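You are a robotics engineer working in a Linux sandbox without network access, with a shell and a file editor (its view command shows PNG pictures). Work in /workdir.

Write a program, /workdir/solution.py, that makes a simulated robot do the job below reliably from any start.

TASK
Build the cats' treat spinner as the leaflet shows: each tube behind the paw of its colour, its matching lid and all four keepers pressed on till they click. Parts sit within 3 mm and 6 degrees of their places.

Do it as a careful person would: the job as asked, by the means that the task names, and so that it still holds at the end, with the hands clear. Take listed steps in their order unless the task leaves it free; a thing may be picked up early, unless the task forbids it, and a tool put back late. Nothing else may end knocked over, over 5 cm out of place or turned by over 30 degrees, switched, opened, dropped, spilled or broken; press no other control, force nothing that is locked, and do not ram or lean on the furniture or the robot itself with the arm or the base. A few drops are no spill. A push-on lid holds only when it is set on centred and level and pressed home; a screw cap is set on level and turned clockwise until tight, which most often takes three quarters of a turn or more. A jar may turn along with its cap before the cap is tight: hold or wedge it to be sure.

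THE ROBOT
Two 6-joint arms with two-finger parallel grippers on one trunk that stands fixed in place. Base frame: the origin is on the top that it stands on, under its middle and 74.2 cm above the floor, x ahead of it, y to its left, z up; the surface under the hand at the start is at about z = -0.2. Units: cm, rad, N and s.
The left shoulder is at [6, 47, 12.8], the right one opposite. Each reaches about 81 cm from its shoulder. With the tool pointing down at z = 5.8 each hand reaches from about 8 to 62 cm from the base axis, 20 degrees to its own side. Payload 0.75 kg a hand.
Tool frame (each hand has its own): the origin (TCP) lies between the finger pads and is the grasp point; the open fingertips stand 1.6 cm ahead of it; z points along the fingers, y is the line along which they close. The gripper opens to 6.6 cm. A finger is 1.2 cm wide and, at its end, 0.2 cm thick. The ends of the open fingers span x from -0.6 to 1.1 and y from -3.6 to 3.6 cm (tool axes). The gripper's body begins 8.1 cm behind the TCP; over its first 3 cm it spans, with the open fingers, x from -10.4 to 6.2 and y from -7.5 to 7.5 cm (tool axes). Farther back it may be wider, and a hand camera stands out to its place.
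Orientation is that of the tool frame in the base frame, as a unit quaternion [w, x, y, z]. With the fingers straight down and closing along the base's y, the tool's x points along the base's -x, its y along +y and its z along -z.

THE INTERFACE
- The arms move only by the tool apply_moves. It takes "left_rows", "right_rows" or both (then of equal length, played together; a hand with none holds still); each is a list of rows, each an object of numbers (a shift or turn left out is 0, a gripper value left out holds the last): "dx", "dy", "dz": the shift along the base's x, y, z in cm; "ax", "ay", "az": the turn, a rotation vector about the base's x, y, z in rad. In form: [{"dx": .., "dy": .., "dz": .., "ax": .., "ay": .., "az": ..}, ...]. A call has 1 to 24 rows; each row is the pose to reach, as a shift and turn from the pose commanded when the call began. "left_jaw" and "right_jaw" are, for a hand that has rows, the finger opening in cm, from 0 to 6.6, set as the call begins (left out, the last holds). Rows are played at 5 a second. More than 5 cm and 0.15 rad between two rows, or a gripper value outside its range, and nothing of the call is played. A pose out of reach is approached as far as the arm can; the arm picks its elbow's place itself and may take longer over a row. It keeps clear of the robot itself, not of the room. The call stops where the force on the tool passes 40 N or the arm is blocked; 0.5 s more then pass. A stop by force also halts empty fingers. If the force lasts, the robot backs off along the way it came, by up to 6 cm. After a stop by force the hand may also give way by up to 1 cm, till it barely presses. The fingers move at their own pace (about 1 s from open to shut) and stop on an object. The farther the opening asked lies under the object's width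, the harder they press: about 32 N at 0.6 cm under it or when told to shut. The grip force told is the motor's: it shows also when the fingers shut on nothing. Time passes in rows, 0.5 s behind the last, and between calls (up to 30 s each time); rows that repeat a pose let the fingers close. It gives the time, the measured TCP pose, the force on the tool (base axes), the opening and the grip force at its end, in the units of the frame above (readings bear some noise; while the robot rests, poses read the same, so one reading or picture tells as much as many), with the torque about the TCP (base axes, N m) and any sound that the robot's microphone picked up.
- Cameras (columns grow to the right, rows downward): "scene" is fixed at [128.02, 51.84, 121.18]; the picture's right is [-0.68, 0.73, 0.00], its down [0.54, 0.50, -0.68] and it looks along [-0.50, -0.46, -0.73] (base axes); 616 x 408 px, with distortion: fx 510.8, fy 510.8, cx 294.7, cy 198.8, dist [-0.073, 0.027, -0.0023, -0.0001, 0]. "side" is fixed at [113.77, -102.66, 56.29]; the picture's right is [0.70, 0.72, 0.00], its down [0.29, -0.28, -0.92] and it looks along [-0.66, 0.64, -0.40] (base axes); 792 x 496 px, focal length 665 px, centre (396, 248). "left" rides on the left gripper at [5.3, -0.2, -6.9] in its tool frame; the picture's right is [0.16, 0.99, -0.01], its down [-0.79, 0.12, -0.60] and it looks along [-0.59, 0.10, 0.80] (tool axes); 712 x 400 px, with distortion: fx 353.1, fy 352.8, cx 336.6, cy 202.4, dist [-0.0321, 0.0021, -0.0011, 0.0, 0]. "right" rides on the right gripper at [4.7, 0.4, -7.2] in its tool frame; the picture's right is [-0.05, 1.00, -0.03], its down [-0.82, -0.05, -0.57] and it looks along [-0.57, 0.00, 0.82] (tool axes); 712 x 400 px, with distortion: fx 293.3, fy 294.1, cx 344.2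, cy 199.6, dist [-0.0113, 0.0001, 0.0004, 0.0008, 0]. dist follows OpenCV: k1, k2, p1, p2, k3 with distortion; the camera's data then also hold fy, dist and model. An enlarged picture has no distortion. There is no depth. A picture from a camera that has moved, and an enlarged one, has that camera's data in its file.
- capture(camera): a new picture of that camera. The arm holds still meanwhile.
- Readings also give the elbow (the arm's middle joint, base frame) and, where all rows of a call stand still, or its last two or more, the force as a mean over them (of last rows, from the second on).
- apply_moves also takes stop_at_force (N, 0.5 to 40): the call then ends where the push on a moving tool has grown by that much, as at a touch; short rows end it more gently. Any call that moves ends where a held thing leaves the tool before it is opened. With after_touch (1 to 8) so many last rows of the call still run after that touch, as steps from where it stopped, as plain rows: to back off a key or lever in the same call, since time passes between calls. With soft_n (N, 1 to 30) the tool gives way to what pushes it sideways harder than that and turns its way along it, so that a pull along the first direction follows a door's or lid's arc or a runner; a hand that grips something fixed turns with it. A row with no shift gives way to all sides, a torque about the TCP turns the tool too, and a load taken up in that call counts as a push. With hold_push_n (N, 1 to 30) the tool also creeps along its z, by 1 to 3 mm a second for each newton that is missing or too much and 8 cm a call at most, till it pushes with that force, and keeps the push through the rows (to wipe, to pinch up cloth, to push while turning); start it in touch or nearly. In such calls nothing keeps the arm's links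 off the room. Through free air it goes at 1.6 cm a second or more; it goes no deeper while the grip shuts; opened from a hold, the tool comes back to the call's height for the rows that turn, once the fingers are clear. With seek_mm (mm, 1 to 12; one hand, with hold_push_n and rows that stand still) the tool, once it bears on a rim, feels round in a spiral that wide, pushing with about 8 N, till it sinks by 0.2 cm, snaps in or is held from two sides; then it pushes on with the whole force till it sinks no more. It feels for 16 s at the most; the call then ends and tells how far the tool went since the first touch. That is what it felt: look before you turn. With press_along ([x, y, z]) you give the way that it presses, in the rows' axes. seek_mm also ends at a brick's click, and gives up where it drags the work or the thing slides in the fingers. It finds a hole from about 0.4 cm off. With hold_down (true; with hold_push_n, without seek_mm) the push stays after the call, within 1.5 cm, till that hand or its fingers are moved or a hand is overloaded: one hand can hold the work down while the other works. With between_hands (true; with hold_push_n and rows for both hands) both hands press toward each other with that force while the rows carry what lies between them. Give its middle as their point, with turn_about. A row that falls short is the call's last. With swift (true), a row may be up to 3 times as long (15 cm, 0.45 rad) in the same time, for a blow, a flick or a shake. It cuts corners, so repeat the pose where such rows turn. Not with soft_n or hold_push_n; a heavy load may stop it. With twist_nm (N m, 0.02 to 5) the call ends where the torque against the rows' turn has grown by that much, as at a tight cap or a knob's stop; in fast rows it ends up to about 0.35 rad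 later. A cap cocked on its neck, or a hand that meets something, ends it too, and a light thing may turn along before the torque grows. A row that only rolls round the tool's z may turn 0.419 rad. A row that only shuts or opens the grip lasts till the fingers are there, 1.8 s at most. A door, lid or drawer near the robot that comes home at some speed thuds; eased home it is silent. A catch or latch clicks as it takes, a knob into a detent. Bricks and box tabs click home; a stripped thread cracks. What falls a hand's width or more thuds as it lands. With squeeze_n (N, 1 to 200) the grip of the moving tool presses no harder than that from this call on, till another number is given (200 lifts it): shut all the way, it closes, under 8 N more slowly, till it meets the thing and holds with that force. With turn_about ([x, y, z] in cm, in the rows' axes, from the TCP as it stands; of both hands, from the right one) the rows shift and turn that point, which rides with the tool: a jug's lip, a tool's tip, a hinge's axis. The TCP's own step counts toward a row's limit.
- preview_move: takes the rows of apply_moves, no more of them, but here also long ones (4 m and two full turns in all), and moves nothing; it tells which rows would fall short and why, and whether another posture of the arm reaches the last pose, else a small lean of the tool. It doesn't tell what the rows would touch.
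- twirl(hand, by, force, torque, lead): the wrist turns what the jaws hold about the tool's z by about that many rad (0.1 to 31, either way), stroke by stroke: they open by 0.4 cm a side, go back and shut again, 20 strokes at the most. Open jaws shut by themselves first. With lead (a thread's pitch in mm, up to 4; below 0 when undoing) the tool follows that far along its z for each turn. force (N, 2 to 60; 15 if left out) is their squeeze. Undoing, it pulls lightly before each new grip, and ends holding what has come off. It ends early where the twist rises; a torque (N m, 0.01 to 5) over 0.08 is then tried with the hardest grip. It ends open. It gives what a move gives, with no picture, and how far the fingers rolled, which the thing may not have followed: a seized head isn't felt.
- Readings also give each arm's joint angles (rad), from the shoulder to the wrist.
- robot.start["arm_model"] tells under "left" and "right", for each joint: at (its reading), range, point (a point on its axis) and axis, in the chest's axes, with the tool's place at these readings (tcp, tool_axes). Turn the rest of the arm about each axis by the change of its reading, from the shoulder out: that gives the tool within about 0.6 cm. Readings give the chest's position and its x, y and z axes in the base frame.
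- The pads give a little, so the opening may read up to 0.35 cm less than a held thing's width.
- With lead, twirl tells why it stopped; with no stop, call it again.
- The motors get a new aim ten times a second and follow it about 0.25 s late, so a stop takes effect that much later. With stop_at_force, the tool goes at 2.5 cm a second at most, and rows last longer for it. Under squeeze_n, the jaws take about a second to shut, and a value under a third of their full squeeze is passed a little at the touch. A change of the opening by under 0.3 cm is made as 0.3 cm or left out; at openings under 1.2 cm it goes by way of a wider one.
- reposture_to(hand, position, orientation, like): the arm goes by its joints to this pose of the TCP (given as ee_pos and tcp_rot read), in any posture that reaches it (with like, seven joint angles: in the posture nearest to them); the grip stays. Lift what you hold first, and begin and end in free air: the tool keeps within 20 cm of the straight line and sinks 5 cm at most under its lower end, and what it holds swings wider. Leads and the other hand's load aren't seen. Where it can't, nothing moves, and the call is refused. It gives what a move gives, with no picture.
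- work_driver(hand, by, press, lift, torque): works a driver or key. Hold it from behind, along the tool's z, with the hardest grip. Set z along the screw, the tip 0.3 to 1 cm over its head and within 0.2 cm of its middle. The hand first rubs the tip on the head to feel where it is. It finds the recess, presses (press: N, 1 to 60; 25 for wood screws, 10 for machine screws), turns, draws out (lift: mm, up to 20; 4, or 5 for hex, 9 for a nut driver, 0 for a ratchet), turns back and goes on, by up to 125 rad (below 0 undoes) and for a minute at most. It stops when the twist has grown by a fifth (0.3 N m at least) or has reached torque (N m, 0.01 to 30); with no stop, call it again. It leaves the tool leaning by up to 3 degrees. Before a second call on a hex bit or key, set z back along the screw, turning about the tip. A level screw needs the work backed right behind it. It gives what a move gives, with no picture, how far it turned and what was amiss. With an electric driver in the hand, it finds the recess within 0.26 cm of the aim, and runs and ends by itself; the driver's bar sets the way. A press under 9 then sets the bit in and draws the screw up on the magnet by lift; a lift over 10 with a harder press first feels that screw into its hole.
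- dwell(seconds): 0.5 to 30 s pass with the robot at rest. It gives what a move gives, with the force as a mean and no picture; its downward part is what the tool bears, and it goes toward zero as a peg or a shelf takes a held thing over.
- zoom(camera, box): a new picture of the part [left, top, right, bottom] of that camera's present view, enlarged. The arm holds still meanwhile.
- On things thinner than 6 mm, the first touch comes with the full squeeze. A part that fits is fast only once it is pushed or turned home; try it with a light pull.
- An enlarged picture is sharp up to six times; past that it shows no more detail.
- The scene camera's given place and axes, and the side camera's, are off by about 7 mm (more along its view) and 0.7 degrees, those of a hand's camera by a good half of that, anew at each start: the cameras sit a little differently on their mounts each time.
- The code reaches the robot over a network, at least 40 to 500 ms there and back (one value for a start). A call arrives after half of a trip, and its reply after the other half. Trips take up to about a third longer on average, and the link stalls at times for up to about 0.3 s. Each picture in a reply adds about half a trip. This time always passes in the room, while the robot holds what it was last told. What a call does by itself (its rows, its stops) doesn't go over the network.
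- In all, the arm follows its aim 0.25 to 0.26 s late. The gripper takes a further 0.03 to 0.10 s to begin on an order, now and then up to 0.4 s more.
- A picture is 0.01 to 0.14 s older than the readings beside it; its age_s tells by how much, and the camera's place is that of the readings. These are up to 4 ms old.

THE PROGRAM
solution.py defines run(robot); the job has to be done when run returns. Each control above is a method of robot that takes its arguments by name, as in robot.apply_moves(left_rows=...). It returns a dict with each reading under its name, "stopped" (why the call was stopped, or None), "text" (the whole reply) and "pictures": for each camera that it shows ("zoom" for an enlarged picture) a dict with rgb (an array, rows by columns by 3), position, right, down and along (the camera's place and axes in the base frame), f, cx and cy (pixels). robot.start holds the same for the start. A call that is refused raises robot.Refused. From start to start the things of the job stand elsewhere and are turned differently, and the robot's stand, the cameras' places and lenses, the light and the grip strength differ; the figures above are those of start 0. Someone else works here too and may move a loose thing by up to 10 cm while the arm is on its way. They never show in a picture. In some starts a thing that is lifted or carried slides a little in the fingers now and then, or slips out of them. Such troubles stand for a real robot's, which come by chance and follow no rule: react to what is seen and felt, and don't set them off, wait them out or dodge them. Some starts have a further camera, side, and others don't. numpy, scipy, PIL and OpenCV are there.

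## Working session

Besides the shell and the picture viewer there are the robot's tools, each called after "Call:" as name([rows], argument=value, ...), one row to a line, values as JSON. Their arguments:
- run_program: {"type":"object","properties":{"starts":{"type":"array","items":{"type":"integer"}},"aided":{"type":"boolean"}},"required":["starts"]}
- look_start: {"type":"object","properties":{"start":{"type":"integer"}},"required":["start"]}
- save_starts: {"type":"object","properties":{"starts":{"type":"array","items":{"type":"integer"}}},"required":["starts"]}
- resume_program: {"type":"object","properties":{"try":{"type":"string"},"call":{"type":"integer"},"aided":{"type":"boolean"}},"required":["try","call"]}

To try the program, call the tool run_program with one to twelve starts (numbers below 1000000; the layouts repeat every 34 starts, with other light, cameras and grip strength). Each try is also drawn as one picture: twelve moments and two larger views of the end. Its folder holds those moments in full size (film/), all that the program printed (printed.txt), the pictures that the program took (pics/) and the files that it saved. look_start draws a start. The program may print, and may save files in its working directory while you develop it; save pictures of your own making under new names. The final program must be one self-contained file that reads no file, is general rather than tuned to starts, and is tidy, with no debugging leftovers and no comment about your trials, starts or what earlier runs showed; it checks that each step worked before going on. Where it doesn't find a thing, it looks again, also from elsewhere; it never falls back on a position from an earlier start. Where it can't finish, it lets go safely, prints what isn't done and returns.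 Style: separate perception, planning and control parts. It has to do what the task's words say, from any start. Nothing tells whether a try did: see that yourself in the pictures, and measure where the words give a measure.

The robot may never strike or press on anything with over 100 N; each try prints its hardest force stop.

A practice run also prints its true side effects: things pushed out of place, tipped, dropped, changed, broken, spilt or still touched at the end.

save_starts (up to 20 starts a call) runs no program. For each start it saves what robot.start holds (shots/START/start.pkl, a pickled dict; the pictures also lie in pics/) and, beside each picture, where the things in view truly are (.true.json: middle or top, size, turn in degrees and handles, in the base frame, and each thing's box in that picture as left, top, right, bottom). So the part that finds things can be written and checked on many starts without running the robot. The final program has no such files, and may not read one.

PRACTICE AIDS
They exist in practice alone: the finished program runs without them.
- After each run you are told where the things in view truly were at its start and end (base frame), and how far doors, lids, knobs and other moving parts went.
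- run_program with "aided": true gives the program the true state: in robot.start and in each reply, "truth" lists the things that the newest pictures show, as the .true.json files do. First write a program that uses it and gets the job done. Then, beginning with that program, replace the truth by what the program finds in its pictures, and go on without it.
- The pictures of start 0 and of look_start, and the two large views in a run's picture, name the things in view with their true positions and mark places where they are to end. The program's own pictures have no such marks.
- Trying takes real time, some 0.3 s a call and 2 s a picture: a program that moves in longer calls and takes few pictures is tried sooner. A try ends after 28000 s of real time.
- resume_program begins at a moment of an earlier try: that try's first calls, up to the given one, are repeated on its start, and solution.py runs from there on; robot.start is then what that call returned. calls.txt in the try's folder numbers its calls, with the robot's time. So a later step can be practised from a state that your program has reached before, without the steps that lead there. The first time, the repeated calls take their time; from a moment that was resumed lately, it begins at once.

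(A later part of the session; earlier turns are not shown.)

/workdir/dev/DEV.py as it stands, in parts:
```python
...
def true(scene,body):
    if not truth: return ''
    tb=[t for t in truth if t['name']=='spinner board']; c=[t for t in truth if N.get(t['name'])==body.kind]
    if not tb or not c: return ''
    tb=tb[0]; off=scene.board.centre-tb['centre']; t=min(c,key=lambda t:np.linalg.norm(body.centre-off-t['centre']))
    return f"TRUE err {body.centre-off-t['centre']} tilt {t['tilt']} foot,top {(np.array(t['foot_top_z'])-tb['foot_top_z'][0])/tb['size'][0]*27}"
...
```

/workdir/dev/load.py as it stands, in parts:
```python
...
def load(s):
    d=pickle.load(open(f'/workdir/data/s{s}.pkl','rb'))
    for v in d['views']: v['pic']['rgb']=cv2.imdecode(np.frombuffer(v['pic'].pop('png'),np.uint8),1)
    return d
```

```bash
cd /workdir; cat src/20_shapes.py; sed -n 1,260p src/40_scene.py
```

```text
# ======================================================================================
# The things: their shapes at size 1 (the kit's true size is measured on the board)
# ======================================================================================

COLOURS = ("teal", "orange", "yellow")
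WARM = COLOURS[1:]
TONES = ("any", "dim", "dark", "pale", "wood") + COLOURS
HUES = {  # the range of the hue in degrees, as it is in the shade, and the least saturation
    "wood": (-4, 44, 0.22), "teal": (115, 210, 0.25), **dict.fromkeys(WARM, (0, 66, 0.3))}

BOARD_SIZE, BOARD_TOP, SOCKET_FLOOR, PITCH, PAW_ROW = (27.0, 13.0), 2.6, 0.86, 7.0, -4.28
UPRIGHT_SIZE, SLOT_WIDTH, SLOT_DEPTH = (1.4, 3.6, 13.0), 0.95, 2.8
TUBE_RADIUS, TUBE_HEIGHT, AXLE_HEIGHT, PIN_RADIUS = 1.85, 10.0, 6.6, 0.4
CAP_SIZE, TONGUE_SIZE = (2.0, 4.2, 1.3), (1.2, 0.84, 1.6)
LID_RADIUS, LID_HEIGHT, LID_DEPTH = 2.23, 1.3, 0.95
TRAY_SIDE, TRAY_FLOOR = 29.0, 0.53


def board_shape():
    shape = Shape("wood", 0.6)
    for cut in ((0, 2, 0), (2, 0, 0), (0.8, 0.8, 0)):
        shape.block(Z * BOARD_TOP / 2, np.r_[BOARD_SIZE, BOARD_TOP] - cut)
    shape.outline(Z * BOARD_TOP, BOARD_SIZE, 1.3)
    for k in range(4):
        shape.outline(((k - 1.5) * PITCH, 0, BOARD_TOP), (1.5, 3.67), kind="hole", step=0.45)
    for k in range(3):
        shape.outline(((k - 1) * PITCH, PAW_ROW, BOARD_TOP + 0.02), (3.46, 3.46), 0.4,
                      kind="print", tone="pale")
    return shape.finish()


def upright_shape():
    """The origin is under the foot; x runs through the slot."""
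    shape = Shape("wood", 0.45)
    thick, wide, high = UPRIGHT_SIZE
    floor, bevel, prong = high - SLOT_DEPTH, 0.18, (wide - SLOT_WIDTH) / 2
    shape.block(Z * floor / 2, (thick, wide, floor))
    shape.outline((0, 0, 0), (thick, wide), up=-Z)
    for face in (X, -X):
        bottom = face * thick / 2 + Z * floor
        shape.line(bottom - Y * SLOT_WIDTH / 2, bottom + Y * SLOT_WIDTH / 2, (face, Z), step=0.3)
    for end in (Y, -Y):
        shape.block(end * (wide - prong) / 2 + Z * (floor + SLOT_DEPTH / 2 - 0.05),
                    (thick, prong, SLOT_DEPTH - 0.1))
        outer, inner = end * wide / 2 + Z * high, end * (SLOT_WIDTH / 2 + bevel) + Z * high
        shape.line(outer - X * thick / 2, outer + X * thick / 2, (end, Z), step=0.3)
        shape.line(inner - X * thick / 2, inner + X * thick / 2, (Z, unit(Z - end)), weight=0.5)
        for face in (X, -X):
            corner = face * (thick / 2 - 0.05) + end * (wide / 2 - 0.05)
            shape.line(corner, corner + Z * high, (face, end), radius=0.05)
            cheek = face * thick / 2 + end * SLOT_WIDTH / 2
            shape.line(cheek + Z * floor, cheek + Z * (high - bevel), (face, -end))
            shape.line(inner + face * thick / 2, outer + face * thick / 2, (face, Z), step=0.3)
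    return shape.finish()


def tube_shape(colour):
    """The origin is in the middle of the axle, which runs along x."""
    shape = Shape(colour, 0.45)
    mouth = Z * (TUBE_HEIGHT - AXLE_HEIGHT)
    shape.cylinder(-Z * AXLE_HEIGHT, mouth, TUBE_RADIUS, (False, False))
    shape.ring(-Z * (AXLE_HEIGHT - 0.03), -Z, TUBE_RADIUS - 0.02)
    shape.ring(mouth, Z, TUBE_RADIUS + 0.05)
    shape.ring(mouth, Z, 1.55, hole=True)
    shape.step = 0.28
    for out in (X, -X):
        shape.cylinder(out * TUBE_RADIUS, out * 2.65, 0.7, (False, True))
        shape.cylinder(out * 2.65, out * 3.45, PIN_RADIUS, (False, True), tone="any")
    return shape.finish()


def keeper_shape():
    """The origin is where the tongue leaves the cap; y runs along the cap."""
    shape = Shape("dark", 0.3)
    shape.box(Z * CAP_SIZE[2] / 2, CAP_SIZE, 0.32)
    shape.box(-Z * (TONGUE_SIZE[2] / 2 - 0.15), np.add(TONGUE_SIZE, 0.3 * Z), 0.2)
    return shape.finish()


def lid_shape(colour):
    """The origin is in the middle of the open underside."""
    shape = Shape(colour, 0.4)
    shape.cylinder((0, 0, 0), Z * (LID_HEIGHT - 0.08), LID_RADIUS, (False, False))
    shape.ring(Z * 0.02, -Z, LID_RADIUS - 0.05)
    shape.ring(Z * (LID_HEIGHT - 0.02), Z, LID_RADIUS - 0.05)
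    shape.ring(Z * LID_HEIGHT, Z, 0.63, hole=True)
    shape.ring(Z * 0, -Z, 1.98, hole=True)
    return shape.finish()


def tray_shape(holders):
    shape, side = Shape("wood", 1.2), TRAY_SIDE
    shape.block(Z * (TRAY_FLOOR - 0.1) / 2, (side - 0.3, side - 0.3, TRAY_FLOOR - 0.1))
    for out in (X, Y, -X, -Y):
        along = np.cross(Z, out)
        crest, half = out * (side / 2 - 0.28) + Z * 1.2, along * (side / 2 - 1)
        shape.block(out * (side / 2 - 0.28) + Z * 0.7, np.abs(0.4 * out + side * along) + Z * 1.4)
        for face in (out, -out):
            shape.line(crest - half, crest + half, (Z, face), radius=0.28, weight=0.25)
    if holders:
        for y in (-9.6, -3.2, 3.2, 9.6):
            for x, size in ((-5.55, (4.6, 2.4, 1.8)), (5.97, (1.9, 2.2, 1.6))):
                shape.box(np.array([x, y, 0.5 + size[2] / 2]), size, 0.1, weight=0.25)
    return shape.finish()


def leaflet_shape():
    """The origin is under the middle of the front edge; the leaflet faces along x."""
    shape = Shape("pale", 2.0)
    rise = np.array([-12.6, 0, 25.2])
    up, front = unit(rise), unit(np.cross(Y, rise))
    shape.hull([corner + 20 * out for corner in (0 * X, rise, -18.4 * X) for out in (Y, -Y)])
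    shape.line(rise - 20 * Y, rise + 20 * Y, (front, 0.01 * up - front))
    shape.line(0.2 * Z - 20 * Y, 0.2 * Z + 20 * Y, (front, -0.01 * up - front))
    for out in (Y, -Y):
        shape.line(20 * out, 20 * out + rise, (front, 0.01 * out - front))
    return shape.finish()


def basket_shape():
    shape, size = Shape("pale", 2.0), (29.5, 22.5)
    shape.block(Z * 4.6, np.r_[size, 9.2] - 0.1)
    shape.outline(Z * 9.2, size, 2.5, kind="print")
    shape.outline(Z * 0.3, size, 2.5, up=-Z, radius=0.0, weight=0.5)
    return shape.finish()


FINGER_TIP, WIDEST = 1.6, 6.6
PAD = 1.0 * Z


def finger_shape(side):
    """In tool axes, with the origin moved along y to the fingertip's inner face."""
    shape = Shape("dim", 0.25)
    mirror = np.array([1, side, 1])
    sections = (  # z, then x near the camera, x away from it and y of the inner and outer face
        (FINGER_TIP, (0.5, -0.5, 0.0), (0.5, -0.5, 0.15)),
        (-3.4, (2.05, -2.33, 0.5), (1.52, -2.0, 2.35)),
        (-4.9, (2.85, -2.85, 0.65), (2.75, -2.8, 2.8)),
        (-6.1, (2.8, -2.85, 0.75), (2.8, -2.85, 2.85)),
        (-7.6, (2.1, -2.1, 0.75), (2.1, -2.1, 2.85)))
    loops = [np.array([(face[k], face[2], z) for k in (0, 1) for face in faces]) * mirror
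             for z, *faces in sections]
    for front, back in zip(loops, loops[1:]):
        shape.hull(np.r_[front, back])
    between = np.linspace(loops[0], loops[1], 7)
    shape.skin.extend(between[1:-1].reshape(-1, 3))
    near_in, near_out, far_in, _ = loops[0]
    shape.line(near_out, between[4, 1], (unit(X + 0.3 * Z), unit(side * Y + 0.45 * Z)))
    shape.line(far_in, between[5, 2], (unit(0.3 * Z - X), -side * Y))
    shape.line(far_in, near_in, (Z, -side * Y), step=0.15)
    shape.line(near_in, near_out, (Z, X), step=0.1)
    return shape.finish()


def palm_shape(lens):
    """The rail, the housings, the wrist and the hand camera behind its lens, in tool axes."""
    shape = Shape("dark", 0.55)
    for centre, size in (((0, 0, -9.1), (4.4, 15, 3)), ((-0.6, 0, -12.2), (6, 5.4, 4)),
                         ((-7, 0, -12), (7, 5.4, 4.4)), ((0, 0, -18), (5.4, 5.6, 8))):
        shape.block(np.array(centre, float), size)
    shape.block(carry(lens, -1.45 * Z), (1.7, 1.7, 1.7), lens[:3, :3])
    return shape.finish()


def link_shape(root, end):
    """A link as a wedge between two sections, each given as least x, most x, half width and z."""
    shape = Shape("dark", 1.2)
    loops = [[(x, y * half, z) for x in (low, (low + high) / 2, high) for y in (-1, 0, 1)]
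             for low, high, half, z in (root, end)]
    shape.hull(np.vstack(loops))
    shape.skin.extend(np.linspace(*loops, 11)[1:-1].reshape(-1, 3))
    return shape.finish()


TRUNK = Body("trunk", link_shape((-10, 10, 12, 0), (-10, 10, 12, 70)))
LINK_SHAPES = {1: link_shape((-8, -4, 4.5, -32), (-7.5, 2.2, 5, 2.3)),
               2: link_shape((-2, 2, 4.8, -32), (-2.3, 2.3, 3, 2))}


def rest(height, axis=X, angle=0):
    return pose(height * Z, turn(axis * angle * DEG))


RESTS = {  # how parts can lie on a floor: as in the spinner, on their sides, and otherwise
    "upright": [rest(0), rest(0.7, Y, 90), rest(1.8, X, 90)],
    "tube": [rest(AXLE_HEIGHT), rest(TUBE_RADIUS, X, 90), rest(TUBE_HEIGHT - AXLE_HEIGHT, X, 180)],
    "keeper": [rest(TONGUE_SIZE[2]), rest(1.0, Y, 90), rest(1.3, X, 180), rest(1.35, X, 45),
               rest(2.1, X, 90)],
    "lid": [rest(0), rest(LID_RADIUS, X, 90), rest(LID_HEIGHT, X, 180)]}
PRESSED = ("keeper", "lid")
SYMMETRY = {"board": 1, "upright": 2, "tube": 2, "keeper": 2, "lid": 24}
KIT = {  # kind, shape and number of the parts that are laid out on each side of the board
    "right": [("upright", upright_shape(), 4), ("keeper", keeper_shape(), 4)],
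    "left": [(kind, shape(colour), 1) for kind, shape in (("tube", tube_shape), ("lid", lid_shape))
             for colour in COLOURS]}
# ======================================================================================
# Perception: the scene
# ======================================================================================

PLAIN = {"board": 0.6, "tray": 0.4}  # the merit of a thing that is plainly seen


class Trouble(Exception):
    """A step did not work out."""


def disc(centre, reach, heights=(0,)):
    return np.array([np.r_[centre[:2], z] + reach * turn(Z * k * np.pi / 6)[0]
                     for k in range(12) for z in heights])


def spun(local, centre, span=360, step=10):
    """A pose, turned about the vertical in steps of degrees and put over a point."""
    return [pose((*centre[:2], 0), turn(Z * angle * DEG)) @ local
            for angle in np.arange(-span / 2, span / 2, step)]


class Scene:
    """Where everything is, as far as the pictures have shown it."""

    def __init__(self, robot):
        self.hands = {side: Hand(robot, side) for side in SHOULDERS}
        self.cameras = [Camera(robot, name) for name in ("scene", "side")
                        if name in robot.start["pictures"]]
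        self.table = Frame()
        self.table.believe(pose(-0.4 * Z), 0.5 * Z, 0)
        for camera in self.cameras:
            camera.believe(camera.local, 0.8, 0.011)
        self.things, self.lost, self.board, self.trays = [], [], None, {}
        self.hues, self.shares = {}, {}

    def of_kind(self, *kinds):
        return [thing for thing in self.things if thing.kind in kinds]

    @property
    def holder(self):
        return next((hand for hand in self.hands.values() if hand.held), None)

    @property
    def limbs(self):
        return [body for hand in self.hands.values() for body in hand.bodies]

    @property
    def landmarks(self):
        """The things that stand still and whose shapes are known exactly."""
        return [thing for thing in self.of_kind("board", "tray", *RESTS)
                if self.table in thing.lineage()]

    @property
    def loose_parts(self):
        return [part for part in self.of_kind(*RESTS) if part.parent is self.table]

    def lose(self, part):
        """Takes a part off the list, and keeps in mind where it was last."""
        if self.holder and self.holder.held is part:
            self.holder.held = None
        part.attach(self.table, part.world)
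        self.things.remove(part)
        self.lost.append(part)

    def far_views(self, points):
        return [camera.view(points, self.limbs) for camera in self.cameras]

    def floor(self, places):
        """How high over the table a part would lie at these places."""
        heights = np.zeros(np.shape(places)[:-1])
        for thing in self.of_kind("board", "tray"):
            over = np.all(np.abs(thing.own(places)[..., :2]) < thing.shape.high[:2], axis=-1)
            heights[over] = thing.size * (BOARD_TOP if thing is self.board else TRAY_FLOOR)
        return heights

    def shows_pins(self, tube):
        pins = carry(tube.world, tube.size * PITCH / 2 * np.array([X, -X]))
        return all(upright.distance(pins).min() > 0.7 for upright in self.of_kind("upright"))

    def best_fit(self, views, body, frame, starts):
        """Fits a frame from many starts and keeps the best; the first has a slight lead."""
        trials = []
        for start in starts:
            frame.local = frame.mean = start
            align(views, [body], self.things, frame, 320)
            refine(views, [body], self.things, [frame], (2.5,))
            trials.append((support(views, body, self.things)[0] + 0.03 * (not trials), frame.local))
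        frame.local = frame.mean = max(trials, key=lambda trial: trial[0])[1]

    def respin(self, views, tube):
        """Only its small pins show how a tube is turned, so every turn is tried."""
        belief, tube.cov = tube.cov, np.diag(np.r_[0, 0, 0, 0, 0, 0.03, 0] + 1e-12)
        self.best_fit(views, tube, tube,
                      [tube.local @ rest(0, Z, angle) for angle in (0, 30, -30, 60, -60, 90)])
        tube.cov = belief

    def agreement(self, views):
        """How well some views bear out all the landmarks that they should show."""
        shares, weights = np.transpose([support(views, body, self.things) for body in self.landmarks])
        return (shares @ weights + 4) / (weights.sum() + 10)

    def look(self, hand, points, loose):
        """Fits the loose things, the hand and what it holds to new pictures of a place."""
        far, close = self.far_views(points), [hand.camera.view(blinds=self.limbs)]
        DEV.record(self, hand, far, close, loose)
        marks, held = self.landmarks, [hand.held] if hand.held else []
        frames = [*loose, hand.grip, hand.tool, *self.cameras]
        needed = [body for body in loose + held if body.kind != "tray"]

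        def fit():
            for frame in loose:
                align(far, [b for b in marks if frame in b.lineage()], self.things, frame, 600)
            align(close, marks, self.things, hand.tool)
            align(far + close, held, self.things, hand.grip, 1000)
            refine(far + close, marks + held, self.things, frames, (5.0, 2.5))
            for body in needed:
                if body.kind == "tube" and self.shows_pins(body):
                    self.respin(far + close, body)
            refine(far + close, marks + held, self.things, frames, (1.2,))
            return np.array([support(far + close, body, self.things)[0] for body in needed]
                            + [1.4 * self.agreement(close)])

        shares = fit()
        if np.any(shares < 0.72):
            narrow = [(frame, frame.local, frame.fitted_cov) for frame in frames + held]
            for body in held:
                self.best_fit(far + close, body, hand.grip, hand.sagged(np.arange(0, 4, 0.6)))
            for frame in [*loose, hand.grip, hand.tool]:
                frame.local, frame.cov = frame.mean, 12 * frame.cov
            wide = fit()
            if wide.sum() > shares.sum() + 0.1:
                DEV.note('  WIDE', shares, wide)
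                shares = wide
            else:
                for frame, *kept in narrow:
                    frame.local, frame.fitted_cov = kept
        DEV.looked(self, hand, far + close, loose, shares[-1] / 1.4)
        self.shares |= {body: support(far + close, body, self.things)[0] for body in loose + held}
        for body in needed:
            if self.shares[body] < 0.33 and self.board not in body.lineage()[1:]:
                if body in self.loose_parts:
                    self.lose(body)
                raise Trouble(f"the {body.kind} is not seen where it should be")
        if shares[-1] > 0.62:
            hand.learn()


class Surveyor:
    """Finds the things of a scene as they are laid out."""

    def __init__(self, scene):
        self.scene, self.views, self.glances = scene, [], []

    def merit(self, views, body):
        """How well the views and glances bear a body out; what is little seen counts for less."""
        share, seen = support(self.with_glances(views), body, self.scene.things + [body])
        return share * seen / (seen + 8)

    def fit(self, views, body, *spreads):
        views, screens = self.with_glances(views), self.scene.things + [body]
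        body.believe(body.local, *spreads)
        align(views, [body], screens, body, 600)
        refine(views, [body], screens, [body])
        return body

    def with_glances(self, views):
        return views + [view for view in self.close_views if view not in views]

    def candidates(self, views, model, poses, reach, step, count, tipping=0.0, sizing=0.0):
        """Copies of a model, fitted where the views show something like it."""
        found = []
        for _, local in sweep(views, model, poses, reach, step, count):
            twist = min(0.2, 1.0 / length(model.shape.high[:2]))
            found.append(self.fit(views, model.twin(local), (step, step, tipping),
                                  (tipping, tipping, twist), sizing))
        return found

    @property
    def close_views(self):
        return [view for _, view in self.glances]

    def is_free(self, body):
        """Whether a body has its place to itself; it may stand in a holder or a socket."""
        scene, skin = self.scene, body.skin()
        others = [thing for thing in scene.things if thing is not body]
        hollow = ("tray", "board") if lean(body.world) < 10 * DEG else ("tray",)
        depths = [-body.distance(thing.skin()).min() for thing in others]
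        depths += [max(-thing.distance(skin).min(), 1.5 - length(thing.centre - body.centre))
                   for thing in others if thing.kind not in hollow]
        return max(depths) < 0.27 and skin[:, 2].min() > scene.table.place[2] - 0.4

    def adopt(self, views, candidates, least):
        """Adds the best of the candidates to the scene, if it is good enough."""
        merits = {body: self.merit(views, body) for body in candidates
                  if body not in self.scene.things and self.is_free(body)}
        best = max(merits, key=merits.get, default=None)
        DEV.note('adopt', candidates and candidates[0].kind, np.sort(list(merits.values()))[::-1][:3], best and best.place)
        if best is None or merits[best] < least:
            return None
        self.scene.things.append(best)
        if best.shape.tone in WARM:
            self.sort_colours(views, best)
        return best

    def sort_colours(self, views, part):
        """Of two loose parts of a kind that have warm colours, the yellower is the yellow one."""
        colours = [sample(trace.view.rgb, (trace.pixels - 3 * trace.normal)[None])[0]
                   for trace in trace_all(views, [part], self.scene.things)]
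        if colours:
            self.scene.hues[part] = np.median(hue_saturation_value(np.vstack(colours))[0])
        pair = [other for other in self.scene.loose_parts
                if other.kind == part.kind and other in self.scene.hues]
        shapes = sorted((other.shape for other in pair), key=lambda shape: WARM.index(shape.tone))
        for other, shape in zip(sorted(pair, key=self.scene.hues.get), shapes):
            DEV.note('hue', other.kind, other.shape.tone, shape.tone, self.scene.hues[other])
            other.shape = shape

    def adjust(self):
        """Makes the cameras, the table's height and the things agree with each other."""
        scene, bodies = self.scene, self.scene.landmarks
        for body in bodies:
            if body.kind in RESTS:
                tipping = 0.06 if body.kind == "keeper" else 0.004
                body.believe(body.local, (3, 3, 0.06), (tipping, tipping, 0.1))
            else:
                body.believe(body.local, (3, 3, 0.02), 0.1 * Z, 0.03)
        refine(self.views + self.close_views, bodies, scene.things,
               [scene.table, *scene.cameras, *bodies, *(hand.tool for hand, _ in self.glances)])

    def aim_camera(self, view, board, sightings):
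        """Turns a camera so that the board falls on the likeliest of its sightings of it."""
        camera, trials = view.frame, []
        given, cov = camera.mean, camera.cov
        for sighting in [board, *sightings]:
            swing = np.cross(*unit(np.array([sighting.centre, board.centre]) - given[:3, 3]))
            camera.believe(moved(given, np.r_[0, 0, 0, swing]), 0.5, 0.004)
            camera.cov[2, 2] = 9
            align([view], [board], [board], camera)
            refine([view], [board], [board], [camera])
            trials.append((self.merit([view], board) - 30 * length(swing) ** 2, camera.local))
        merit, camera.local = max(trials, key=lambda trial: trial[0])
        camera.mean, camera.cov = given, cov
        return merit

    def find_board(self, middle):
        """Seeks the board in each fixed camera, then brings the cameras into line on it."""
        scene, sightings, merits = self.scene, [], {}
        for view in scene.far_views(disc(middle, 38)):
            sightings.append([])
            for size in (0.96, 1.04):
                model = Body("board", board_shape(), parent=scene.table, size=size)
                poses = spun(rest(0), middle, step=5)
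                sightings[-1] += self.candidates([view], model, poses, 30, 0.6, 3, sizing=0.03)
            merits |= {trial: self.merit([view], trial) for trial in sightings[-1]}
        board = max(merits, key=merits.get)
        if merits[board] < 0.35:
            return False
        self.views = scene.far_views(disc(board.place, 22))
        agreement = lambda body: sum(map(self.aim_camera, self.views, [body] * 2, sightings))
```

```bash
cd /workdir; cat dev/DEV.py; cat dev/sum dev/seg dev/x; ls runs/043_start3433 runs/043_start3433/*/ | head -60; cat runs/043_start3433/printed.txt | tail -8
```

```text
import numpy as np, cv2, sys, os, time, pickle, traceback, glob
cv2.setNumThreads(1); np.set_printoptions(precision=2,suppress=True,linewidth=200)
LIMIT=3000; G=None; mono=False; quiet=False; count=0; verbose=False; truth=None; T0=time.time(); simt=0; calls=0; robot=None
N={'spinner board':'board','slotted upright':'upright','treat tube':'tube','black keeper':'keeper','tube lid':'lid'}
def note(*a):
    if not quiet: print(*[round(float(x),2) if isinstance(x,(float,np.floating)) else x for x in a])
def extra(r):
    return ' | '.join(l for l in r['text'].split('\n') if not l.startswith(('t:','left_','right_','chest','left joints allow','right joints allow')))
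def called(drive,control,args):
    global truth,simt
    r=drive.reply; truth=r.get('truth',truth); simt=r['t']; e=extra(r)
    if e or verbose: note('   >',calls,r['t'],control,{k:(len(v) if 'rows' in k else v) for k,v in args.items() if k not in('position','orientation','like')},drive.hand.reading[:3,3],'F',r[drive.side+'_force'],'w',drive.hand.width,e)
def true(scene,body):
    if not truth: return ''
    tb=[t for t in truth if t['name']=='spinner board']; c=[t for t in truth if N.get(t['name'])==body.kind]
    if not tb or not c: return ''
    tb=tb[0]; off=scene.board.centre-tb['centre']; t=min(c,key=lambda t:np.linalg.norm(body.centre-off-t['centre']))
    return f"TRUE err {body.centre-off-t['centre']} tilt {t['tilt']} foot,top {(np.array(t['foot_top_z'])-tb['foot_top_z'][0])/tb['size'][0]*27}"
def miss(scene,hand,goal):
    e=G['to_twist'](G['inverse'](goal.world)@hand.held.world)
    note('  part-goal',e[:3],e[3:]*57,'grip',G['to_twist'](G['pose'](-G['PAD'])@hand.grip.local)*[1,1,1,57,57,57],'base lean',G['lean'](goal.world)*57,true(scene,hand.held))
def looked(scene,hand,views,loose,own):
    global count
    from lib import overlay,montage
    count+=1; bodies=scene.landmarks+([hand.held] if hand.held else [])
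    focus=[b for b in loose if hasattr(b,'shape')]+([hand.held] if hand.held else [])
    note(f'  look {count} c{calls} t={simt:.0f} own {own:.2f} tool',hand.tool.offset()[:3],*[f"{b.kind} {np.array([G['support']([v],b,scene.things)[0] for v in views])}"+(f" moved {np.linalg.norm(b.offset()[:3]):.2f}" if np.linalg.norm(b.offset()[:3])>.1 else '') for b in focus])
    os.makedirs('look',exist_ok=True)
    montage([overlay(G,v,bodies,scene.things) for v in views],3,f'look/{count:03d}.jpg')
def drawn(scene,views,name,more=[]):
    global count
    from lib import overlay,montage
    count+=1; os.makedirs('look',exist_ok=True); note('  drawn',count,name)
    montage([overlay(G,v,scene.things+more,scene.things+more) for v in views],3,f'look/{count:03d}.jpg')
class Proxy:
    def __init__(s,r): s._r=r; s.start=dict(r.start,pictures={k:v for k,v in r.start['pictures'].items() if not(mono and k=='side')}); s.Refused=r.Refused
    def __getattr__(s,n):
        f=getattr(s._r,n)
        def g(**k):
            global calls,truth,zooms
            zooms+=n=='zoom'
            if time.time()-T0>LIMIT: raise TimeoutError('dev limit')
            calls+=1; r=f(**k); truth=r.get('truth',truth); return r
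        return g
class P(pickle.Pickler):
    def persistent_id(s,o): return 'robot' if o is robot else None
class U(pickle.Unpickler):
    def persistent_load(s,i): return robot
job0=None; zooms=0
def tag(view): view.src=(os.getcwd(),zooms-1)
def record(*things):
    if robot is None: return
    class Q(pickle.Pickler):
        def persistent_id(s,o): return 'robot' if o is robot or (len(things)>1 and isinstance(o,G['PoseErrors'])) else None
    os.makedirs('rec',exist_ok=True); Q(open(f'rec/{count+1}.pkl','wb')).dump((*things,truth))
def pic(d,k):
    import json
    f=sorted(glob.glob(d+'/pics/*_zoom.png'),key=lambda f:int(os.path.basename(f).split('_')[0]))[k]; p=json.load(open(f[:-3]+'json')); p['rgb']=cv2.imread(f)[...,::-1]; return p
def patch(built):
    V=built.View
    def st(s,d): src,frame,blinds=d; V.__init__(s,pic(*src),frame,blinds); s.src=src
    V.__getstate__=lambda s:(s.src,s.frame,s.blinds); V.__setstate__=st
def checkpoint(job):
    global job0; job0=job
    if robot is None: return
    os.makedirs('ckpt',exist_ok=True); P(open(f'ckpt/{calls}.pkl','wb')).dump(job); note(f'== ckpt {calls} t={simt:.0f} real {time.time()-T0:.0f}')
def main(r,built,resume=None,hook=None):
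    global G,robot,calls
    patch(built); G=vars(built); robot=Proxy(r); out=sys.stdout; sys.stdout=open('log.txt','w',1)
    try:
        if resume:
            calls=resume[1]; job=U(open(sorted(glob.glob(f'/workdir/runs/*{resume[0]}*/ckpt/{calls}.pkl'))[-1],'rb')).load()
            job.scene.__dict__.setdefault('shares',{})
            if hook: hook(job)
            else: job.work(); job.finish()
        elif hook: hook(robot)
        else: built.run(robot)
    except Exception: print(traceback.format_exc(limit=-2)); job0 and checkpoint(job0)
    note(f'END calls {calls} real {time.time()-T0:.0f} cpu {time.process_time():.0f} MB {__import__("resource").getrusage(0).ru_maxrss>>10}')
#!/usr/bin/env python3
"""sum RUN : one short account for each start of a run"""
import sys,glob,re
run=sys.argv[1] if sys.argv[1:] else sorted(glob.glob('/workdir/runs/*'))[-1].split('/')[-1][:3]
for d in sorted(glob.glob(f'/workdir/runs/{run}*')):
    out=[]; look=ck=0
    for l in open(d+'/log.txt'):
        l=re.sub(r'(?<![0-9])0\.','.',re.sub(r' +',' ',l.strip())).replace('[ ','[').replace(' ]',']'); w=l.split()
        if not w: continue
        if w[0] in('look','drawn'): look=w[1]
        elif w[0]=='==': ck=w[2]
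        elif w[0]=='GRIP': out.append(f"{w[1][0]}{w[3][0].upper()}{float(w[5]):.0f}"+('' if w[-1]=='True' else '>'))
        elif w[0]=='press': out[-1]+=f"p{w[1]}"+('' if w[2]=='True' else 'NO')
        elif w[0]=='BLOCKED': out[-1]+=f'!B{look}'
        elif w[0]=='WIDE': out[-1]+=f'!W{int(look)+1}'
        elif w[0]=='size': out.append(f's={w[1]}'+l.split('lacking')[1].replace(' []',''))
        elif w[0]=='Not': out.append('-'+w[4][0])
        elif w[0]=='camera' and float(max(re.findall(r'\.\d+',l.split(']')[0])))<.8: out.append(l)
        elif w[0] in('Trouble:','WEED','GONE','FOUND','UNSEATED','held','follow','END','refused','LEAN','SWUNG') or 'Error' in w[0] or 'built.' in w[0]: out.append(f'\n   [c{ck} l{look}] {l[:150]}\n  ' if w[0]!='END' else l)
        elif w[0]=='>' and 'snap' not in l and int(w[1])>3 and not l.endswith(' N'): out.append(f"<{w[1]}:{l.split(' w ')[1][:70]}>")
    t=re.sub(r'\n +\n','\n',' '.join(out)); t=re.sub(r'np.float64\((.?\...)\d*\)',r'\1',t); print(d.split('/')[-1],t if len(t)<1500 else t[:1200]+' ..... '+t[-300:])
#!/bin/bash
# seg RUN from_look to_look [exclude]
cd /workdir; W=${W:-150} dev/log $1 "route|^plan|ckpt|stops so far: [0-9], the hardest at [0-9]* N\$${4:+|$4}" | sed 's/ grip \[[^]]*\]//; s/ tool \[[^]]*\]//; s/ c[0-9]* t=[0-9]*//; s/TRUE err \[[^]]*\]//' | awk -v a="look $2 " -v b="look $3 " 'index($0,a){p=1} index($0,b){p=0} p'
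#!/bin/bash
# run a snippet from stdin with off imported
cd /workdir/dev; (echo "from off import *"; cat) > _x$$.py; python3 _x$$.py "$@"; rm _x$$.py
runs/043_start3433:
calls.txt
film
film.png
log.txt
look
pics
printed.txt
solution.py

runs/043_start3433/film/:
00_429s.png
01_452s.png
02_452s.png
03_480s.png
04_480s.png
05_507s.png
06_507s.png
07_536s.png
08_536s.png
09_567s.png
10_567s.png
11_581s.png

runs/043_start3433/look/:
001.jpg
002.jpg
003.jpg
004.jpg
005.jpg
006.jpg

runs/043_start3433/pics/:
422_zoom.json
422_zoom.png
426_zoom.json
426_zoom.png
427_zoom.json
427_zoom.png
428_zoom.json
428_zoom.png
430_zoom.json
430_zoom.png
431_zoom.json
431_zoom.png
432_zoom.json
432_zoom.png
436_zoom.json
436_zoom.png
438_zoom.json
438_zoom.png
440_zoom.json
440_zoom.png
443_zoom.json
443_zoom.png
445_zoom.json
445_zoom.png
447_zoom.json
447_zoom.png
449_zoom.json
```

```bash
cd /workdir; cat runs/043_start3433/log.txt | cut -c1-900; cat runs/042_start3433/log.txt | cut -c1-900; ls shots | head -50; python3 - <<'E'
import json,glob
f=glob.glob('/workdir/shots/33/pics/*scene*.true.json'); print(f)
for t in json.load(open(f[0])) if isinstance(json.load(open(f[0])),list) else json.load(open(f[0]))['things']:
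    if 'keeper' in t['name'] or 'tray' in t['name']: print(t)
E
```

```text
EXP [ 5.86 -3.66  1.87] [-0.99  0.13  0.04] [0.2  0.69 1.18 0.01 1.29 0.39]
[grip: k0 t0 up0.0 x0.0] [18 0: k10 t3 up1.1 x-0.0] [-22 0: k17 t6 up1.3 x-0.8] [26 0: k21 t4 up1.5 x0.1] [-30 0: k27 t7 up1.8 x-0.9] [34 0: k30 t3 up1.3 x0.3] [-38 0: k35 t12 up2.9 x-1.6] [42 0: k42 t1 up1.0 x0.4] [-45 0: k41 t15 up3.7 x-1.7] [48 0: k49 t2 up1.4 x0.7] [-48 0: k44 t13 up3.7 x-1.2] [50 0: k53 t1 up1.4 x1.1] [-50 0: k46 t13 up3.7 x-1.0] [0 0: k4 t0 up2.1 x2.1] [0 0: k4 t0 up3.2 x3.2] 
EXP [  6.   -10.18   2.25] [-0.99  0.15 -0.01] [ 0.11  0.6   1.34 -0.12  1.21  0.37]
[grip: k6 t0 up0.0 x0.0] [18 0: k15 t3 up1.5 x0.2] [-26 0: k18 t11 up1.0 x-3.1] [33 0: k24 t4 up2.0 x0.4] [-40 0: k38 t19 up2.1 x-5.2] [40 0: k31 t4 up2.0 x0.4] [-44 0: k48 t17 up2.0 x-4.6] [44 0: k37 t4 up2.3 x0.7] [-44 0: k47 t4 up2.1 x0.1] [44 0: k38 t3 up1.9 x0.9] [0 0: k4 t3 up2.3 x1.2] [0 0: k5 t5 up3.4 x1.4] 

EXP [ 5.84 -3.8   1.98] [-0.99  0.12  0.05] [ 0.21  0.69  1.18  0.    1.31 -1.18]
[grip: k0 t0 up0.0 x0.0] [0 12: k1 t1 up0.3 x0.0] [0 -12: k0 t0 up0.1 x0.1] T the keeper has slipped out of the fingers stopped in row 8 (right hand): the held thing left the tool; the commanded pose is now the measured one
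0
1
10
10009
11
12
123457
13
14
15
16
17
18
19
2
20
21
22
23
24
25
250033
26
27
28
29
3
30
31
32
33
4
45003
5
500017
6
7
712345
8
88001
9
999983
['/workdir/shots/33/pics/000_scene.true.json']
{'name': 'black keeper', 'centre': [55.7, -43.2, 1.3], 'size': [2.1, 4.4, 3.0], 'yaw': -7.0, 'tilt': 0, 'foot_top_z': [-0.2, 2.9], 'box': [207, 331, 229, 352]}
{'name': 'black keeper', 'centre': [56.5, -36.6, 1.3], 'size': [2.1, 4.4, 3.0], 'yaw': -7.0, 'tilt': 0, 'foot_top_z': [-0.2, 2.9], 'box': [231, 314, 252, 332]}
{'name': 'black keeper', 'centre': [58.9, -27.8, 1.3], 'size': [2.1, 4.4, 3.0], 'yaw': 100.0, 'tilt': 4, 'foot_top_z': [-0.4, 2.9], 'box': [265, 295, 285, 311]}
{'name': 'black keeper', 'centre': [58.2, -23.3, 1.3], 'size': [2.1, 4.4, 3.0], 'yaw': 83.0, 'tilt': 0, 'foot_top_z': [-0.2, 2.9], 'box': [274, 280, 293, 297]}
```

View /workdir/runs/043_start3433/look/002.jpg

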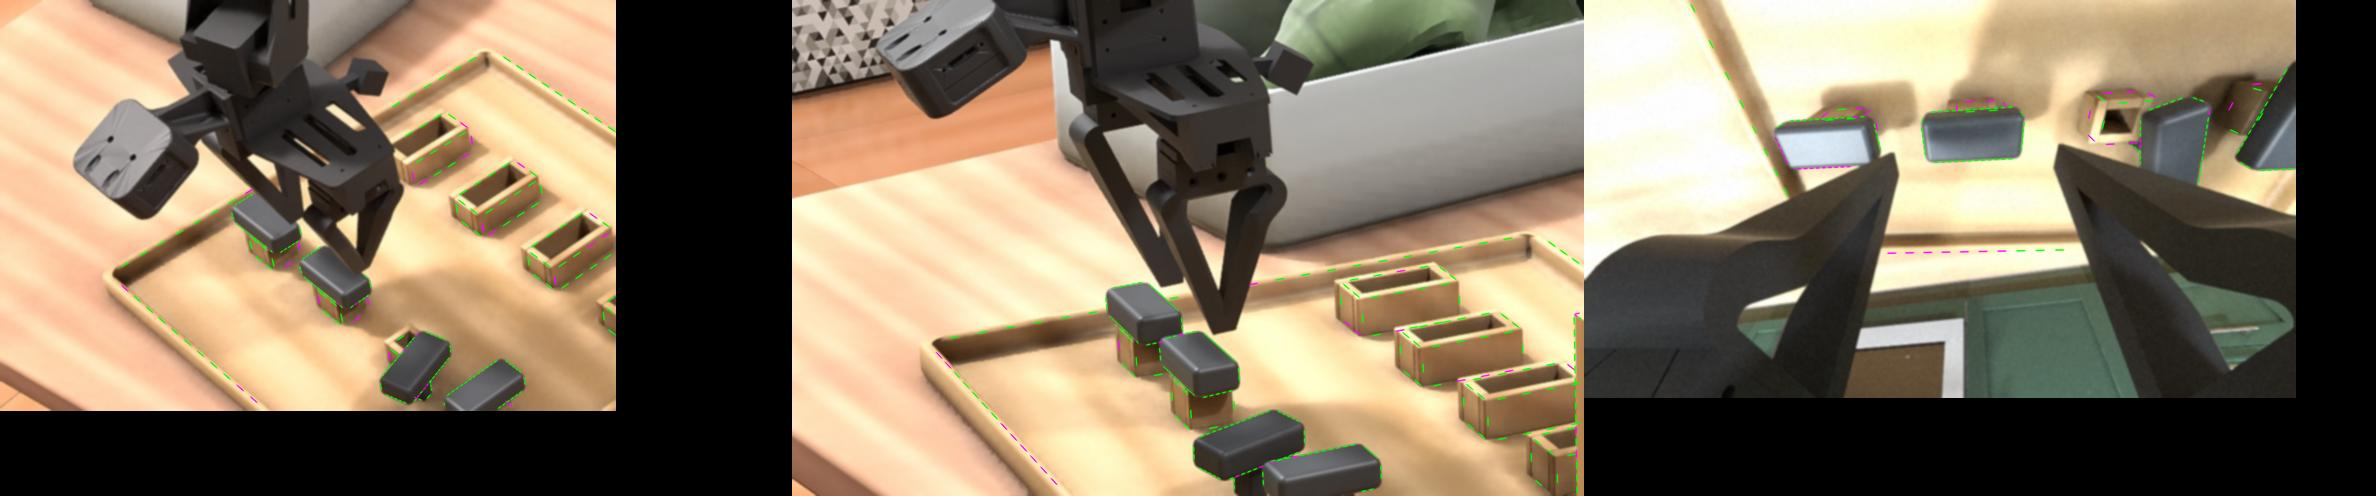

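```bash
cd /workdir; for r in 039_start3433 039_start3454 040_start3433 041_start3433; do echo == $r; grep -A40 -m1 EXP runs/$r/log.txt | cut -c1-420 | head -34; done
```

```text
== 039_start3433
EXP [ 5.89 -3.65  2.04] 0.0
grip 57 [56.5, -36.6, 1.3] 0 [([50.7, -32.5, 0.4], 83.0, 0, [-0.8, 1.6])] 4.29
0 58 [56.5, -36.4, 2.1] 9 [([50.7, -32.4, 1.0], 83.0, 2, [-0.8, 2.7])] 4.41
1 59 [56.3, -37.2, 2.6] 17 [([50.6, -32.8, 1.8], 82.0, 5, [-0.8, 4.3])] 4.29
2 60 [56.6, -36.6, 2.5] 18 [([50.8, -32.8, 1.2], 83.0, 3, [-0.8, 3.1])] 4.29
3 61 [56.3, -37.2, 2.3] 19 [([50.6, -32.8, 1.3], 82.0, 3, [-0.8, 3.3])] 4.29
4 62 [56.6, -36.6, 2.5] 20 [([50.7, -32.7, 1.1], 83.0, 3, [-0.8, 3.1])] 4.29
5 63 [56.4, -37.4, 2.4] 18 [([50.6, -32.9, 1.3], 82.0, 3, [-0.8, 3.4])] 4.29
6 64 [56.7, -36.6, 2.7] 20 [([50.8, -32.7, 1.2], 83.0, 3, [-0.8, 3.3])] 4.29
7 65 [56.4, -37.3, 2.6] 18 [([50.6, -32.9, 1.5], 82.0, 4, [-0.8, 3.7])] 4.29
8 66 [56.6, -36.7, 2.8] 20 [([50.7, -32.8, 1.4], 82.0, 4, [-0.8, 3.5])] 4.29
9 67 [56.3, -37.4, 2.8] 18 [([50.5, -33.0, 1.8], 82.0, 5, [-0.8, 4.4])] 4.29
up 68 [56.4, -37.0, 3.8] 1 [([50.6, -32.9, 2.1], 82.0, 6, [-0.8, 4.9])] 4.29
EXP [  3.21 -10.2    1.86] 0.0
grip 72 [51.8, -43.7, 1.3] 0 [([47.0, -32.8, 0.4], 82.0, 0, [-0.8, 1.6])] 4.29
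T the right arm did not get to the end of its way
== 039_start3454
EXP [5.48 2.74 2.23] 0.0
grip 79 [56.8, -36.3, 1.7] 0 [([50.7, -39.6, 0.7], 90.0, 0, [-0.4, 1.9])] 4.19
0 80 [57.2, -36.7, 2.9] 11 [([51.1, -39.8, 1.6], 90.0, 4, [-0.4, 3.7])] 4.29
1 81 [57.2, -36.0, 2.7] 18 [([51.1, -39.5, 1.9], 90.0, 5, [-0.4, 4.3])] 4.19
2 82 [57.3, -36.8, 2.9] 19 [([51.2, -39.7, 1.6], 90.0, 3, [-0.4, 3.6])] 4.19
3 83 [57.0, -36.0, 2.5] 19 [([50.9, -39.5, 1.5], 90.0, 3, [-0.4, 3.4])] 4.19
4 84 [57.3, -37.0, 3.0] 20 [([51.2, -39.9, 1.6], 89.0, 3, [-0.4, 3.7])] 4.19
5 85 [57.0, -35.9, 2.7] 19 [([50.9, -39.5, 1.7], 90.0, 4, [-0.4, 3.8])] 4.19
6 86 [57.3, -36.9, 3.2] 19 [([51.2, -39.8, 1.7], 90.0, 4, [-0.4, 3.9])] 4.19
7 87 [57.0, -35.9, 2.9] 19 [([50.9, -39.5, 1.9], 90.0, 5, [-0.4, 4.3])] 4.19
8 88 [57.3, -37.0, 3.2] 19 [([51.2, -39.9, 1.7], 90.0, 4, [-0.4, 3.9])] 4.19
9 89 [57.0, -35.9, 3.0] 19 [([50.8, -39.5, 2.0], 90.0, 5, [-0.4, 4.5])] 4.19
up 90 [57.2, -36.5, 4.2] 0 [([51.1, -39.7, 2.5], 90.0, 6, [-0.4, 5.3])] 4.19
== 040_start3433
EXP [ 5.79 -3.64  1.99] 0.0
grip 3 [56.5, -36.6, 1.3] 0 [([50.6, -32.5, 0.4], 83.0, 0, [-0.8, 1.6])] 4.29
30 4 [56.5, -36.2, 2.1] 13 [([50.7, -32.3, 0.9], 83.0, 2, [-0.8, 2.6])] 4.33
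0 5 [56.4, -36.6, 2.8] 8 [([50.6, -32.4, 2.0], 83.0, 6, [-0.8, 4.8])] 4.21
-30 6 [56.4, -37.6, 3.7] 30 [([50.7, -33.0, 3.2], 82.0, 11, [-0.8, 7.1])] 4.1
0 7 [56.4, -36.9, 3.1] 1 [([50.6, -32.9, 1.6], 83.0, 4, [-0.8, 3.9])] 4.13
42 8 [56.7, -36.0, 3.3] 39 [([50.8, -32.5, 1.7], 84.0, 5, [-0.8, 4.1])] 4.13
0 9 [56.4, -36.9, 3.0] 1 [([50.6, -32.6, 1.5], 83.0, 4, [-0.8, 3.8])] 4.13
-42 10 [56.6, -38.8, 5.5] 42 [([51.2, -33.7, 5.2], 80.0, 19, [-0.8, 11.2])] 4.1
0 11 [56.4, -36.8, 3.0] 1 [([50.6, -32.7, 1.0], 82.0, 2, [-0.8, 2.8])] 4.13
52 12 [56.8, -35.4, 3.7] 48 [([50.8, -32.3, 1.8], 84.0, 5, [-0.8, 4.4])] 4.1
0 13 [56.4, -36.8, 2.8] 1 [([50.6, -32.6, 0.6], 83.0, 1, [-0.8, 2.0])] 4.13
-52 14 [57.0, -39.2, 6.7] 53 [([51.7, -33.7, 6.2], 80.0, 23, [-0.8, 13.3])] 4.1
0 15 [56.3, -36.7, 3.1] 1 [([50.6, -32.7, 0.6], 82.0, 1, [-0.8, 2.1])] 4.13
up 16 [56.4, -36.7, 5.3] 1 [([50.5, -32.8, 0.4], 82.0, 0, [-0.8, 1.6])] 4.17
T the keeper is not seen where it should be 
T 18 [50.4, -32.7, 1.2] 180 [([50.5, -32.8, 0.4], 82.0, 0, [-0.8, 1.6])] 6.08
Traceback (most recent call last):
  File "/workdir/dev/built.py", line 2310, in watch
    scene.look(hand, disc(place, 15) if thing is scene.board else disc(place, 8, (0, 16)), loose)
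    ~~~~~~~~~~^^^^^^^^^^^^^^^^^^^^^^^^^^^^^^^^^^^^^^^^^^^^^^^^^^^^^^^^^^^^^^^^^^^^^^^^^^^^^^^^^^^
  File "/workdir/dev/built.py", line 1197, in look
    raise Trouble(f"the {body.kind} is not seen where it should be")
built.Trouble: the keeper is not seen where it should be

During handling of the above exception, another exception occurred:

Traceback (most recent call last):
  File "/workdir/dev/hook.py", line 54, in rock
    print('T',e,DEV.extra(drive.reply)); show(job,part,'T'); sk.release(drive,scene.table)
                                                             ~~~~~~~~~~^^^^^^^^^^^^^^^^^^^
  File "/workdir/dev/built.py", line 2401, in release
    part.attach(parent, part.world)
    ^^^^^^^^^^^
== 041_start3433
EXP [ 5.88 -3.67  1.89] [-0.99  0.13  0.04] [0.2  0.69 1.19 0.01 1.29 0.39]
[grip: k0 t0 up0.0 x0.0] [0 12: k1 t1 up0.4 x-0.0] [0 -12: k0 t1 up0.3 x0.0] [0 12: k1 t1 up0.5 x0.1] [0 -12: k1 t1 up0.5 x0.1] [0 12: k1 t1 up0.5 x0.1] [0 -12: k1 t1 up0.5 x0.1] [0 12: k2 t1 up0.7 x0.1] [0 -12: k1 t1 up0.6 x0.2] [0 12: k2 t2 up0.8 x0.2] [0 -12: k1 t2 up0.7 x0.1] [0 0: k5 t4 up1.8 x0.2] T the keeper is not seen where it should be 
```

```bash
cd /workdir; sed -n 385,425p runs/043_start3433/calls.txt | cut -c1-260; ls runs/043_start3433/pics runs/040_start3433/look| tr '\n' ' '; cat src/15_kinematics.py | sed -n 1,81p
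```

```text
385 438.4 s zoom
386 438.5 s zoom
387 440.0 s apply_moves
388 440.1 s zoom
389 440.2 s zoom
390 440.3 s zoom
391 441.6 s apply_moves
392 443.1 s apply_moves
393 444.8 s apply_moves
394 444.9 s zoom
395 446.5 s apply_moves
396 446.5 s zoom
397 449.0 s apply_moves
398 449.0 s zoom
399 451.8 s apply_moves
400 451.9 s zoom
401 454.8 s apply_moves
402 454.8 s zoom
403 458.0 s apply_moves
404 458.1 s zoom
405 461.7 s apply_moves
406 461.8 s zoom
407 465.5 s apply_moves
408 465.6 s zoom
409 469.5 s apply_moves
410 470.2 s apply_moves
411 470.3 s zoom
412 474.3 s apply_moves
413 475.5 s apply_moves
414 475.6 s zoom
415 479.6 s apply_moves
416 480.8 s apply_moves
417 480.8 s zoom
418 484.7 s apply_moves
419 486.0 s apply_moves
420 486.1 s zoom
421 489.9 s apply_moves
422 491.3 s apply_moves
423 491.4 s zoom
424 494.4 s apply_moves
425 494.5 s zoom
runs/040_start3433/look: 001.jpg 002.jpg 003.jpg 004.jpg 005.jpg 006.jpg 007.jpg 008.jpg 009.jpg 010.jpg 011.jpg 012.jpg 013.jpg 014.jpg 015.jpg 016.jpg 017.jpg 018.jpg  runs/043_start3433/pics: 422_zoom.json 422_zoom.png 426_zoom.json 426_zoom.png 427_zoom.json 427_zoom.png 428_zoom.json 428_zoom.png 430_zoom.json 430_zoom.png 431_zoom.json 431_zoom.png 432_zoom.json 432_zoom.png 436_zoom.json 436_zoom.png 438_zoom.json 438_zoom.png 440_zoom.json 440_zoom.png 443_zoom.json 443_zoom.png 445_zoom.json 445_zoom.png 447_zoom.json 447_zoom.png 449_zoom.json 449_zoom.png 451_zoom.json 451_zoom.png 454_zoom.json 454_zoom.png 457_zoom.json 457_zoom.png 461_zoom.json 461_zoom.png 464_zoom.json 464_zoom.png 467_zoom.json 467_zoom.png 469_zoom.json 469_zoom.png 471_zoom.json 471_zoom.png 477_zoom.json 477_zoom.png 478_zoom.json 478_zoom.png 479_zoom.json 479_zoom.png 485_zoom.json 485_zoom.png 486_zoom.json 486_zoom.png 487_zoom.json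 487_zoom.png 488_zoom.json 488_zoom.png 489_zoom.json 489_zoom.png 490_zoom.json 490_zoom.png 492_zoom.json 492_zoom.png 493_zoom.json 493_zoom.png 494_zoom.json 494_zoom.png 496_zoom.json 496_zoom.png 497_zoom.json 497_zoom.png 498_zoom.json 498_zoom.png 503_zoom.json 503_zoom.png 505_zoom.json 505_zoom.png 507_zoom.json 507_zoom.png 509_zoom.json 509_zoom.png 512_zoom.json 512_zoom.png 514_zoom.json 514_zoom.png 517_zoom.json 517_zoom.png 520_zoom.json 520_zoom.png 523_zoom.json 523_zoom.png 526_zoom.json 526_zoom.png 528_zoom.json 528_zoom.png 530_zoom.json 530_zoom.png 537_zoom.json 537_zoom.png 538_zoom.json 538_zoom.png 539_zoom.json 539_zoom.png 544_zoom.json 544_zoom.png 545_zoom.json 545_zoom.png 546_zoom.json 546_zoom.png 547_zoom.json 547_zoom.png 548_zoom.json 548_zoom.png 549_zoom.json 549_zoom.png 550_zoom.json 550_zoom.png 551_zoom.json 551_zoom.png # ======================================================================================
# Kinematics
# ======================================================================================

SHOULDERS = {"left": np.array([6, 47, 12.81]), "right": np.array([6, -47, 12.81])}
WORK_CENTRE = 50 * X
READING_SIGNS = {"left": np.array([-1, 1, 1, -1, 1, -1]), "right": np.ones(6)}
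LINKS = ((Z, 0 * Z), (Y, 5.955 * X + 30 * Z), (Y, 30 * Z), (Z, 0 * Z), (Y, 0 * Z), (Z, 19.977 * Z))
LEVERS = np.array([55, 55, 40, 20, 22, 12])
JOINT_RANGES = np.array([[-3.0, -1.75, 0.45, -3.0, 0.2, -3.0], [3.0, 1.21, 2.62, 3.0, 2.15, 3.0]])


def turns(axis, angles):
    cross, angles = np.cross(np.eye(3), axis), np.asarray(angles)[..., None, None]
    return np.eye(3) + np.sin(angles) * cross + (1 - np.cos(angles)) * (cross @ cross)


def link_poses(side, joints):
    """The pose of each link's far end, for one set of joint angles or for many."""
    frame, frames = pose(SHOULDERS[side]), []
    for (axis, span), angles in zip(LINKS, np.moveaxis(joints, -1, 0)):
        link = np.tile(np.eye(4), np.shape(angles) + (1, 1))
        link[..., :3, :3] = turns(axis, angles)
        frame = frame @ link @ pose(span)
        frames.append(frame)
    return frames


def tool_pose(side, joints):
    return link_poses(side, joints)[-1]


def joint_rates(side, joints, point):
    """How a point of the hand shifts, and how the hand turns, with each joint."""
    frames = link_poses(side, joints)
    axes = np.array([frame[:3, :3] @ axis for frame, (axis, _) in zip(frames, LINKS)])
    pivots = np.array([carry(frame, -span) for frame, (_, span) in zip(frames, LINKS)])
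    return np.c_[np.cross(axes, point - pivots), axes].T


def solve_joints(side, tools):
    """Joint angles for tool poses, with the elbow up; a pose too far off stretches the arm."""
    upper, fore, hand = (length(LINKS[k][1]) for k in (1, 2, 5))
    crook = np.arctan2(LINKS[1][1][0], LINKS[1][1][2])
    x, y, z = np.moveaxis(tools[..., :3, 3] - hand * tools[..., :3, 2] - SHOULDERS[side], -1, 0)
    cosine = (x * x + y * y + z * z - upper ** 2 - fore ** 2) / (2 * upper * fore)
    bend, waist = np.arccos(np.clip(cosine, -1, 1)), np.arctan2(y, x)
    pitch = (np.arctan2(np.hypot(x, y), z)
             - np.arctan2(fore * np.sin(bend), upper + fore * np.cos(bend)))
    wrist = turns(Y, -pitch - bend) @ turns(Z, -waist) @ tools[..., :3, :3]
    return np.stack([waist, pitch - crook, bend + crook,
                     np.arctan2(wrist[..., 1, 2], wrist[..., 0, 2]),
                     np.arccos(np.clip(wrist[..., 2, 2], -1, 1)),
                     np.arctan2(wrist[..., 2, 1], -wrist[..., 2, 0])], axis=-1)


def joint_room(joints):
    """How far the joint that is nearest to an end of its range still is from it."""
    return np.minimum(joints - JOINT_RANGES[0], JOINT_RANGES[1] - joints).min(axis=-1)


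def within_range(joints, room=0.0):
    return np.clip(joints, JOINT_RANGES[0] + room, JOINT_RANGES[1] - room)


def nearest_joints(side, tool):
    """Joints within range for a tool pose; if need be, the tool leans to get to its place."""
    joints, weights = solve_joints(side, tool), np.repeat((1, 6), 3)
    free = joints == within_range(joints)
    for _ in range(0 if free.all() else 5):
        joints = within_range(joints)
        here = tool_pose(side, joints)
        rates = weights[:, None] * joint_rates(side, joints, here[:3, 3]) * free
        miss = weights * difference(here, tool)
        joints = joints + np.linalg.solve(rates.T @ rates + np.eye(6), rates.T @ miss)
    return within_range(joints)


def tilted_tool(place, azimuth, tilt):
    """A tool pose whose fingers point down and, by the tilt, toward the azimuth."""
    return pose(place, turns(Z, azimuth) @ turns(Y, np.pi - tilt))
```

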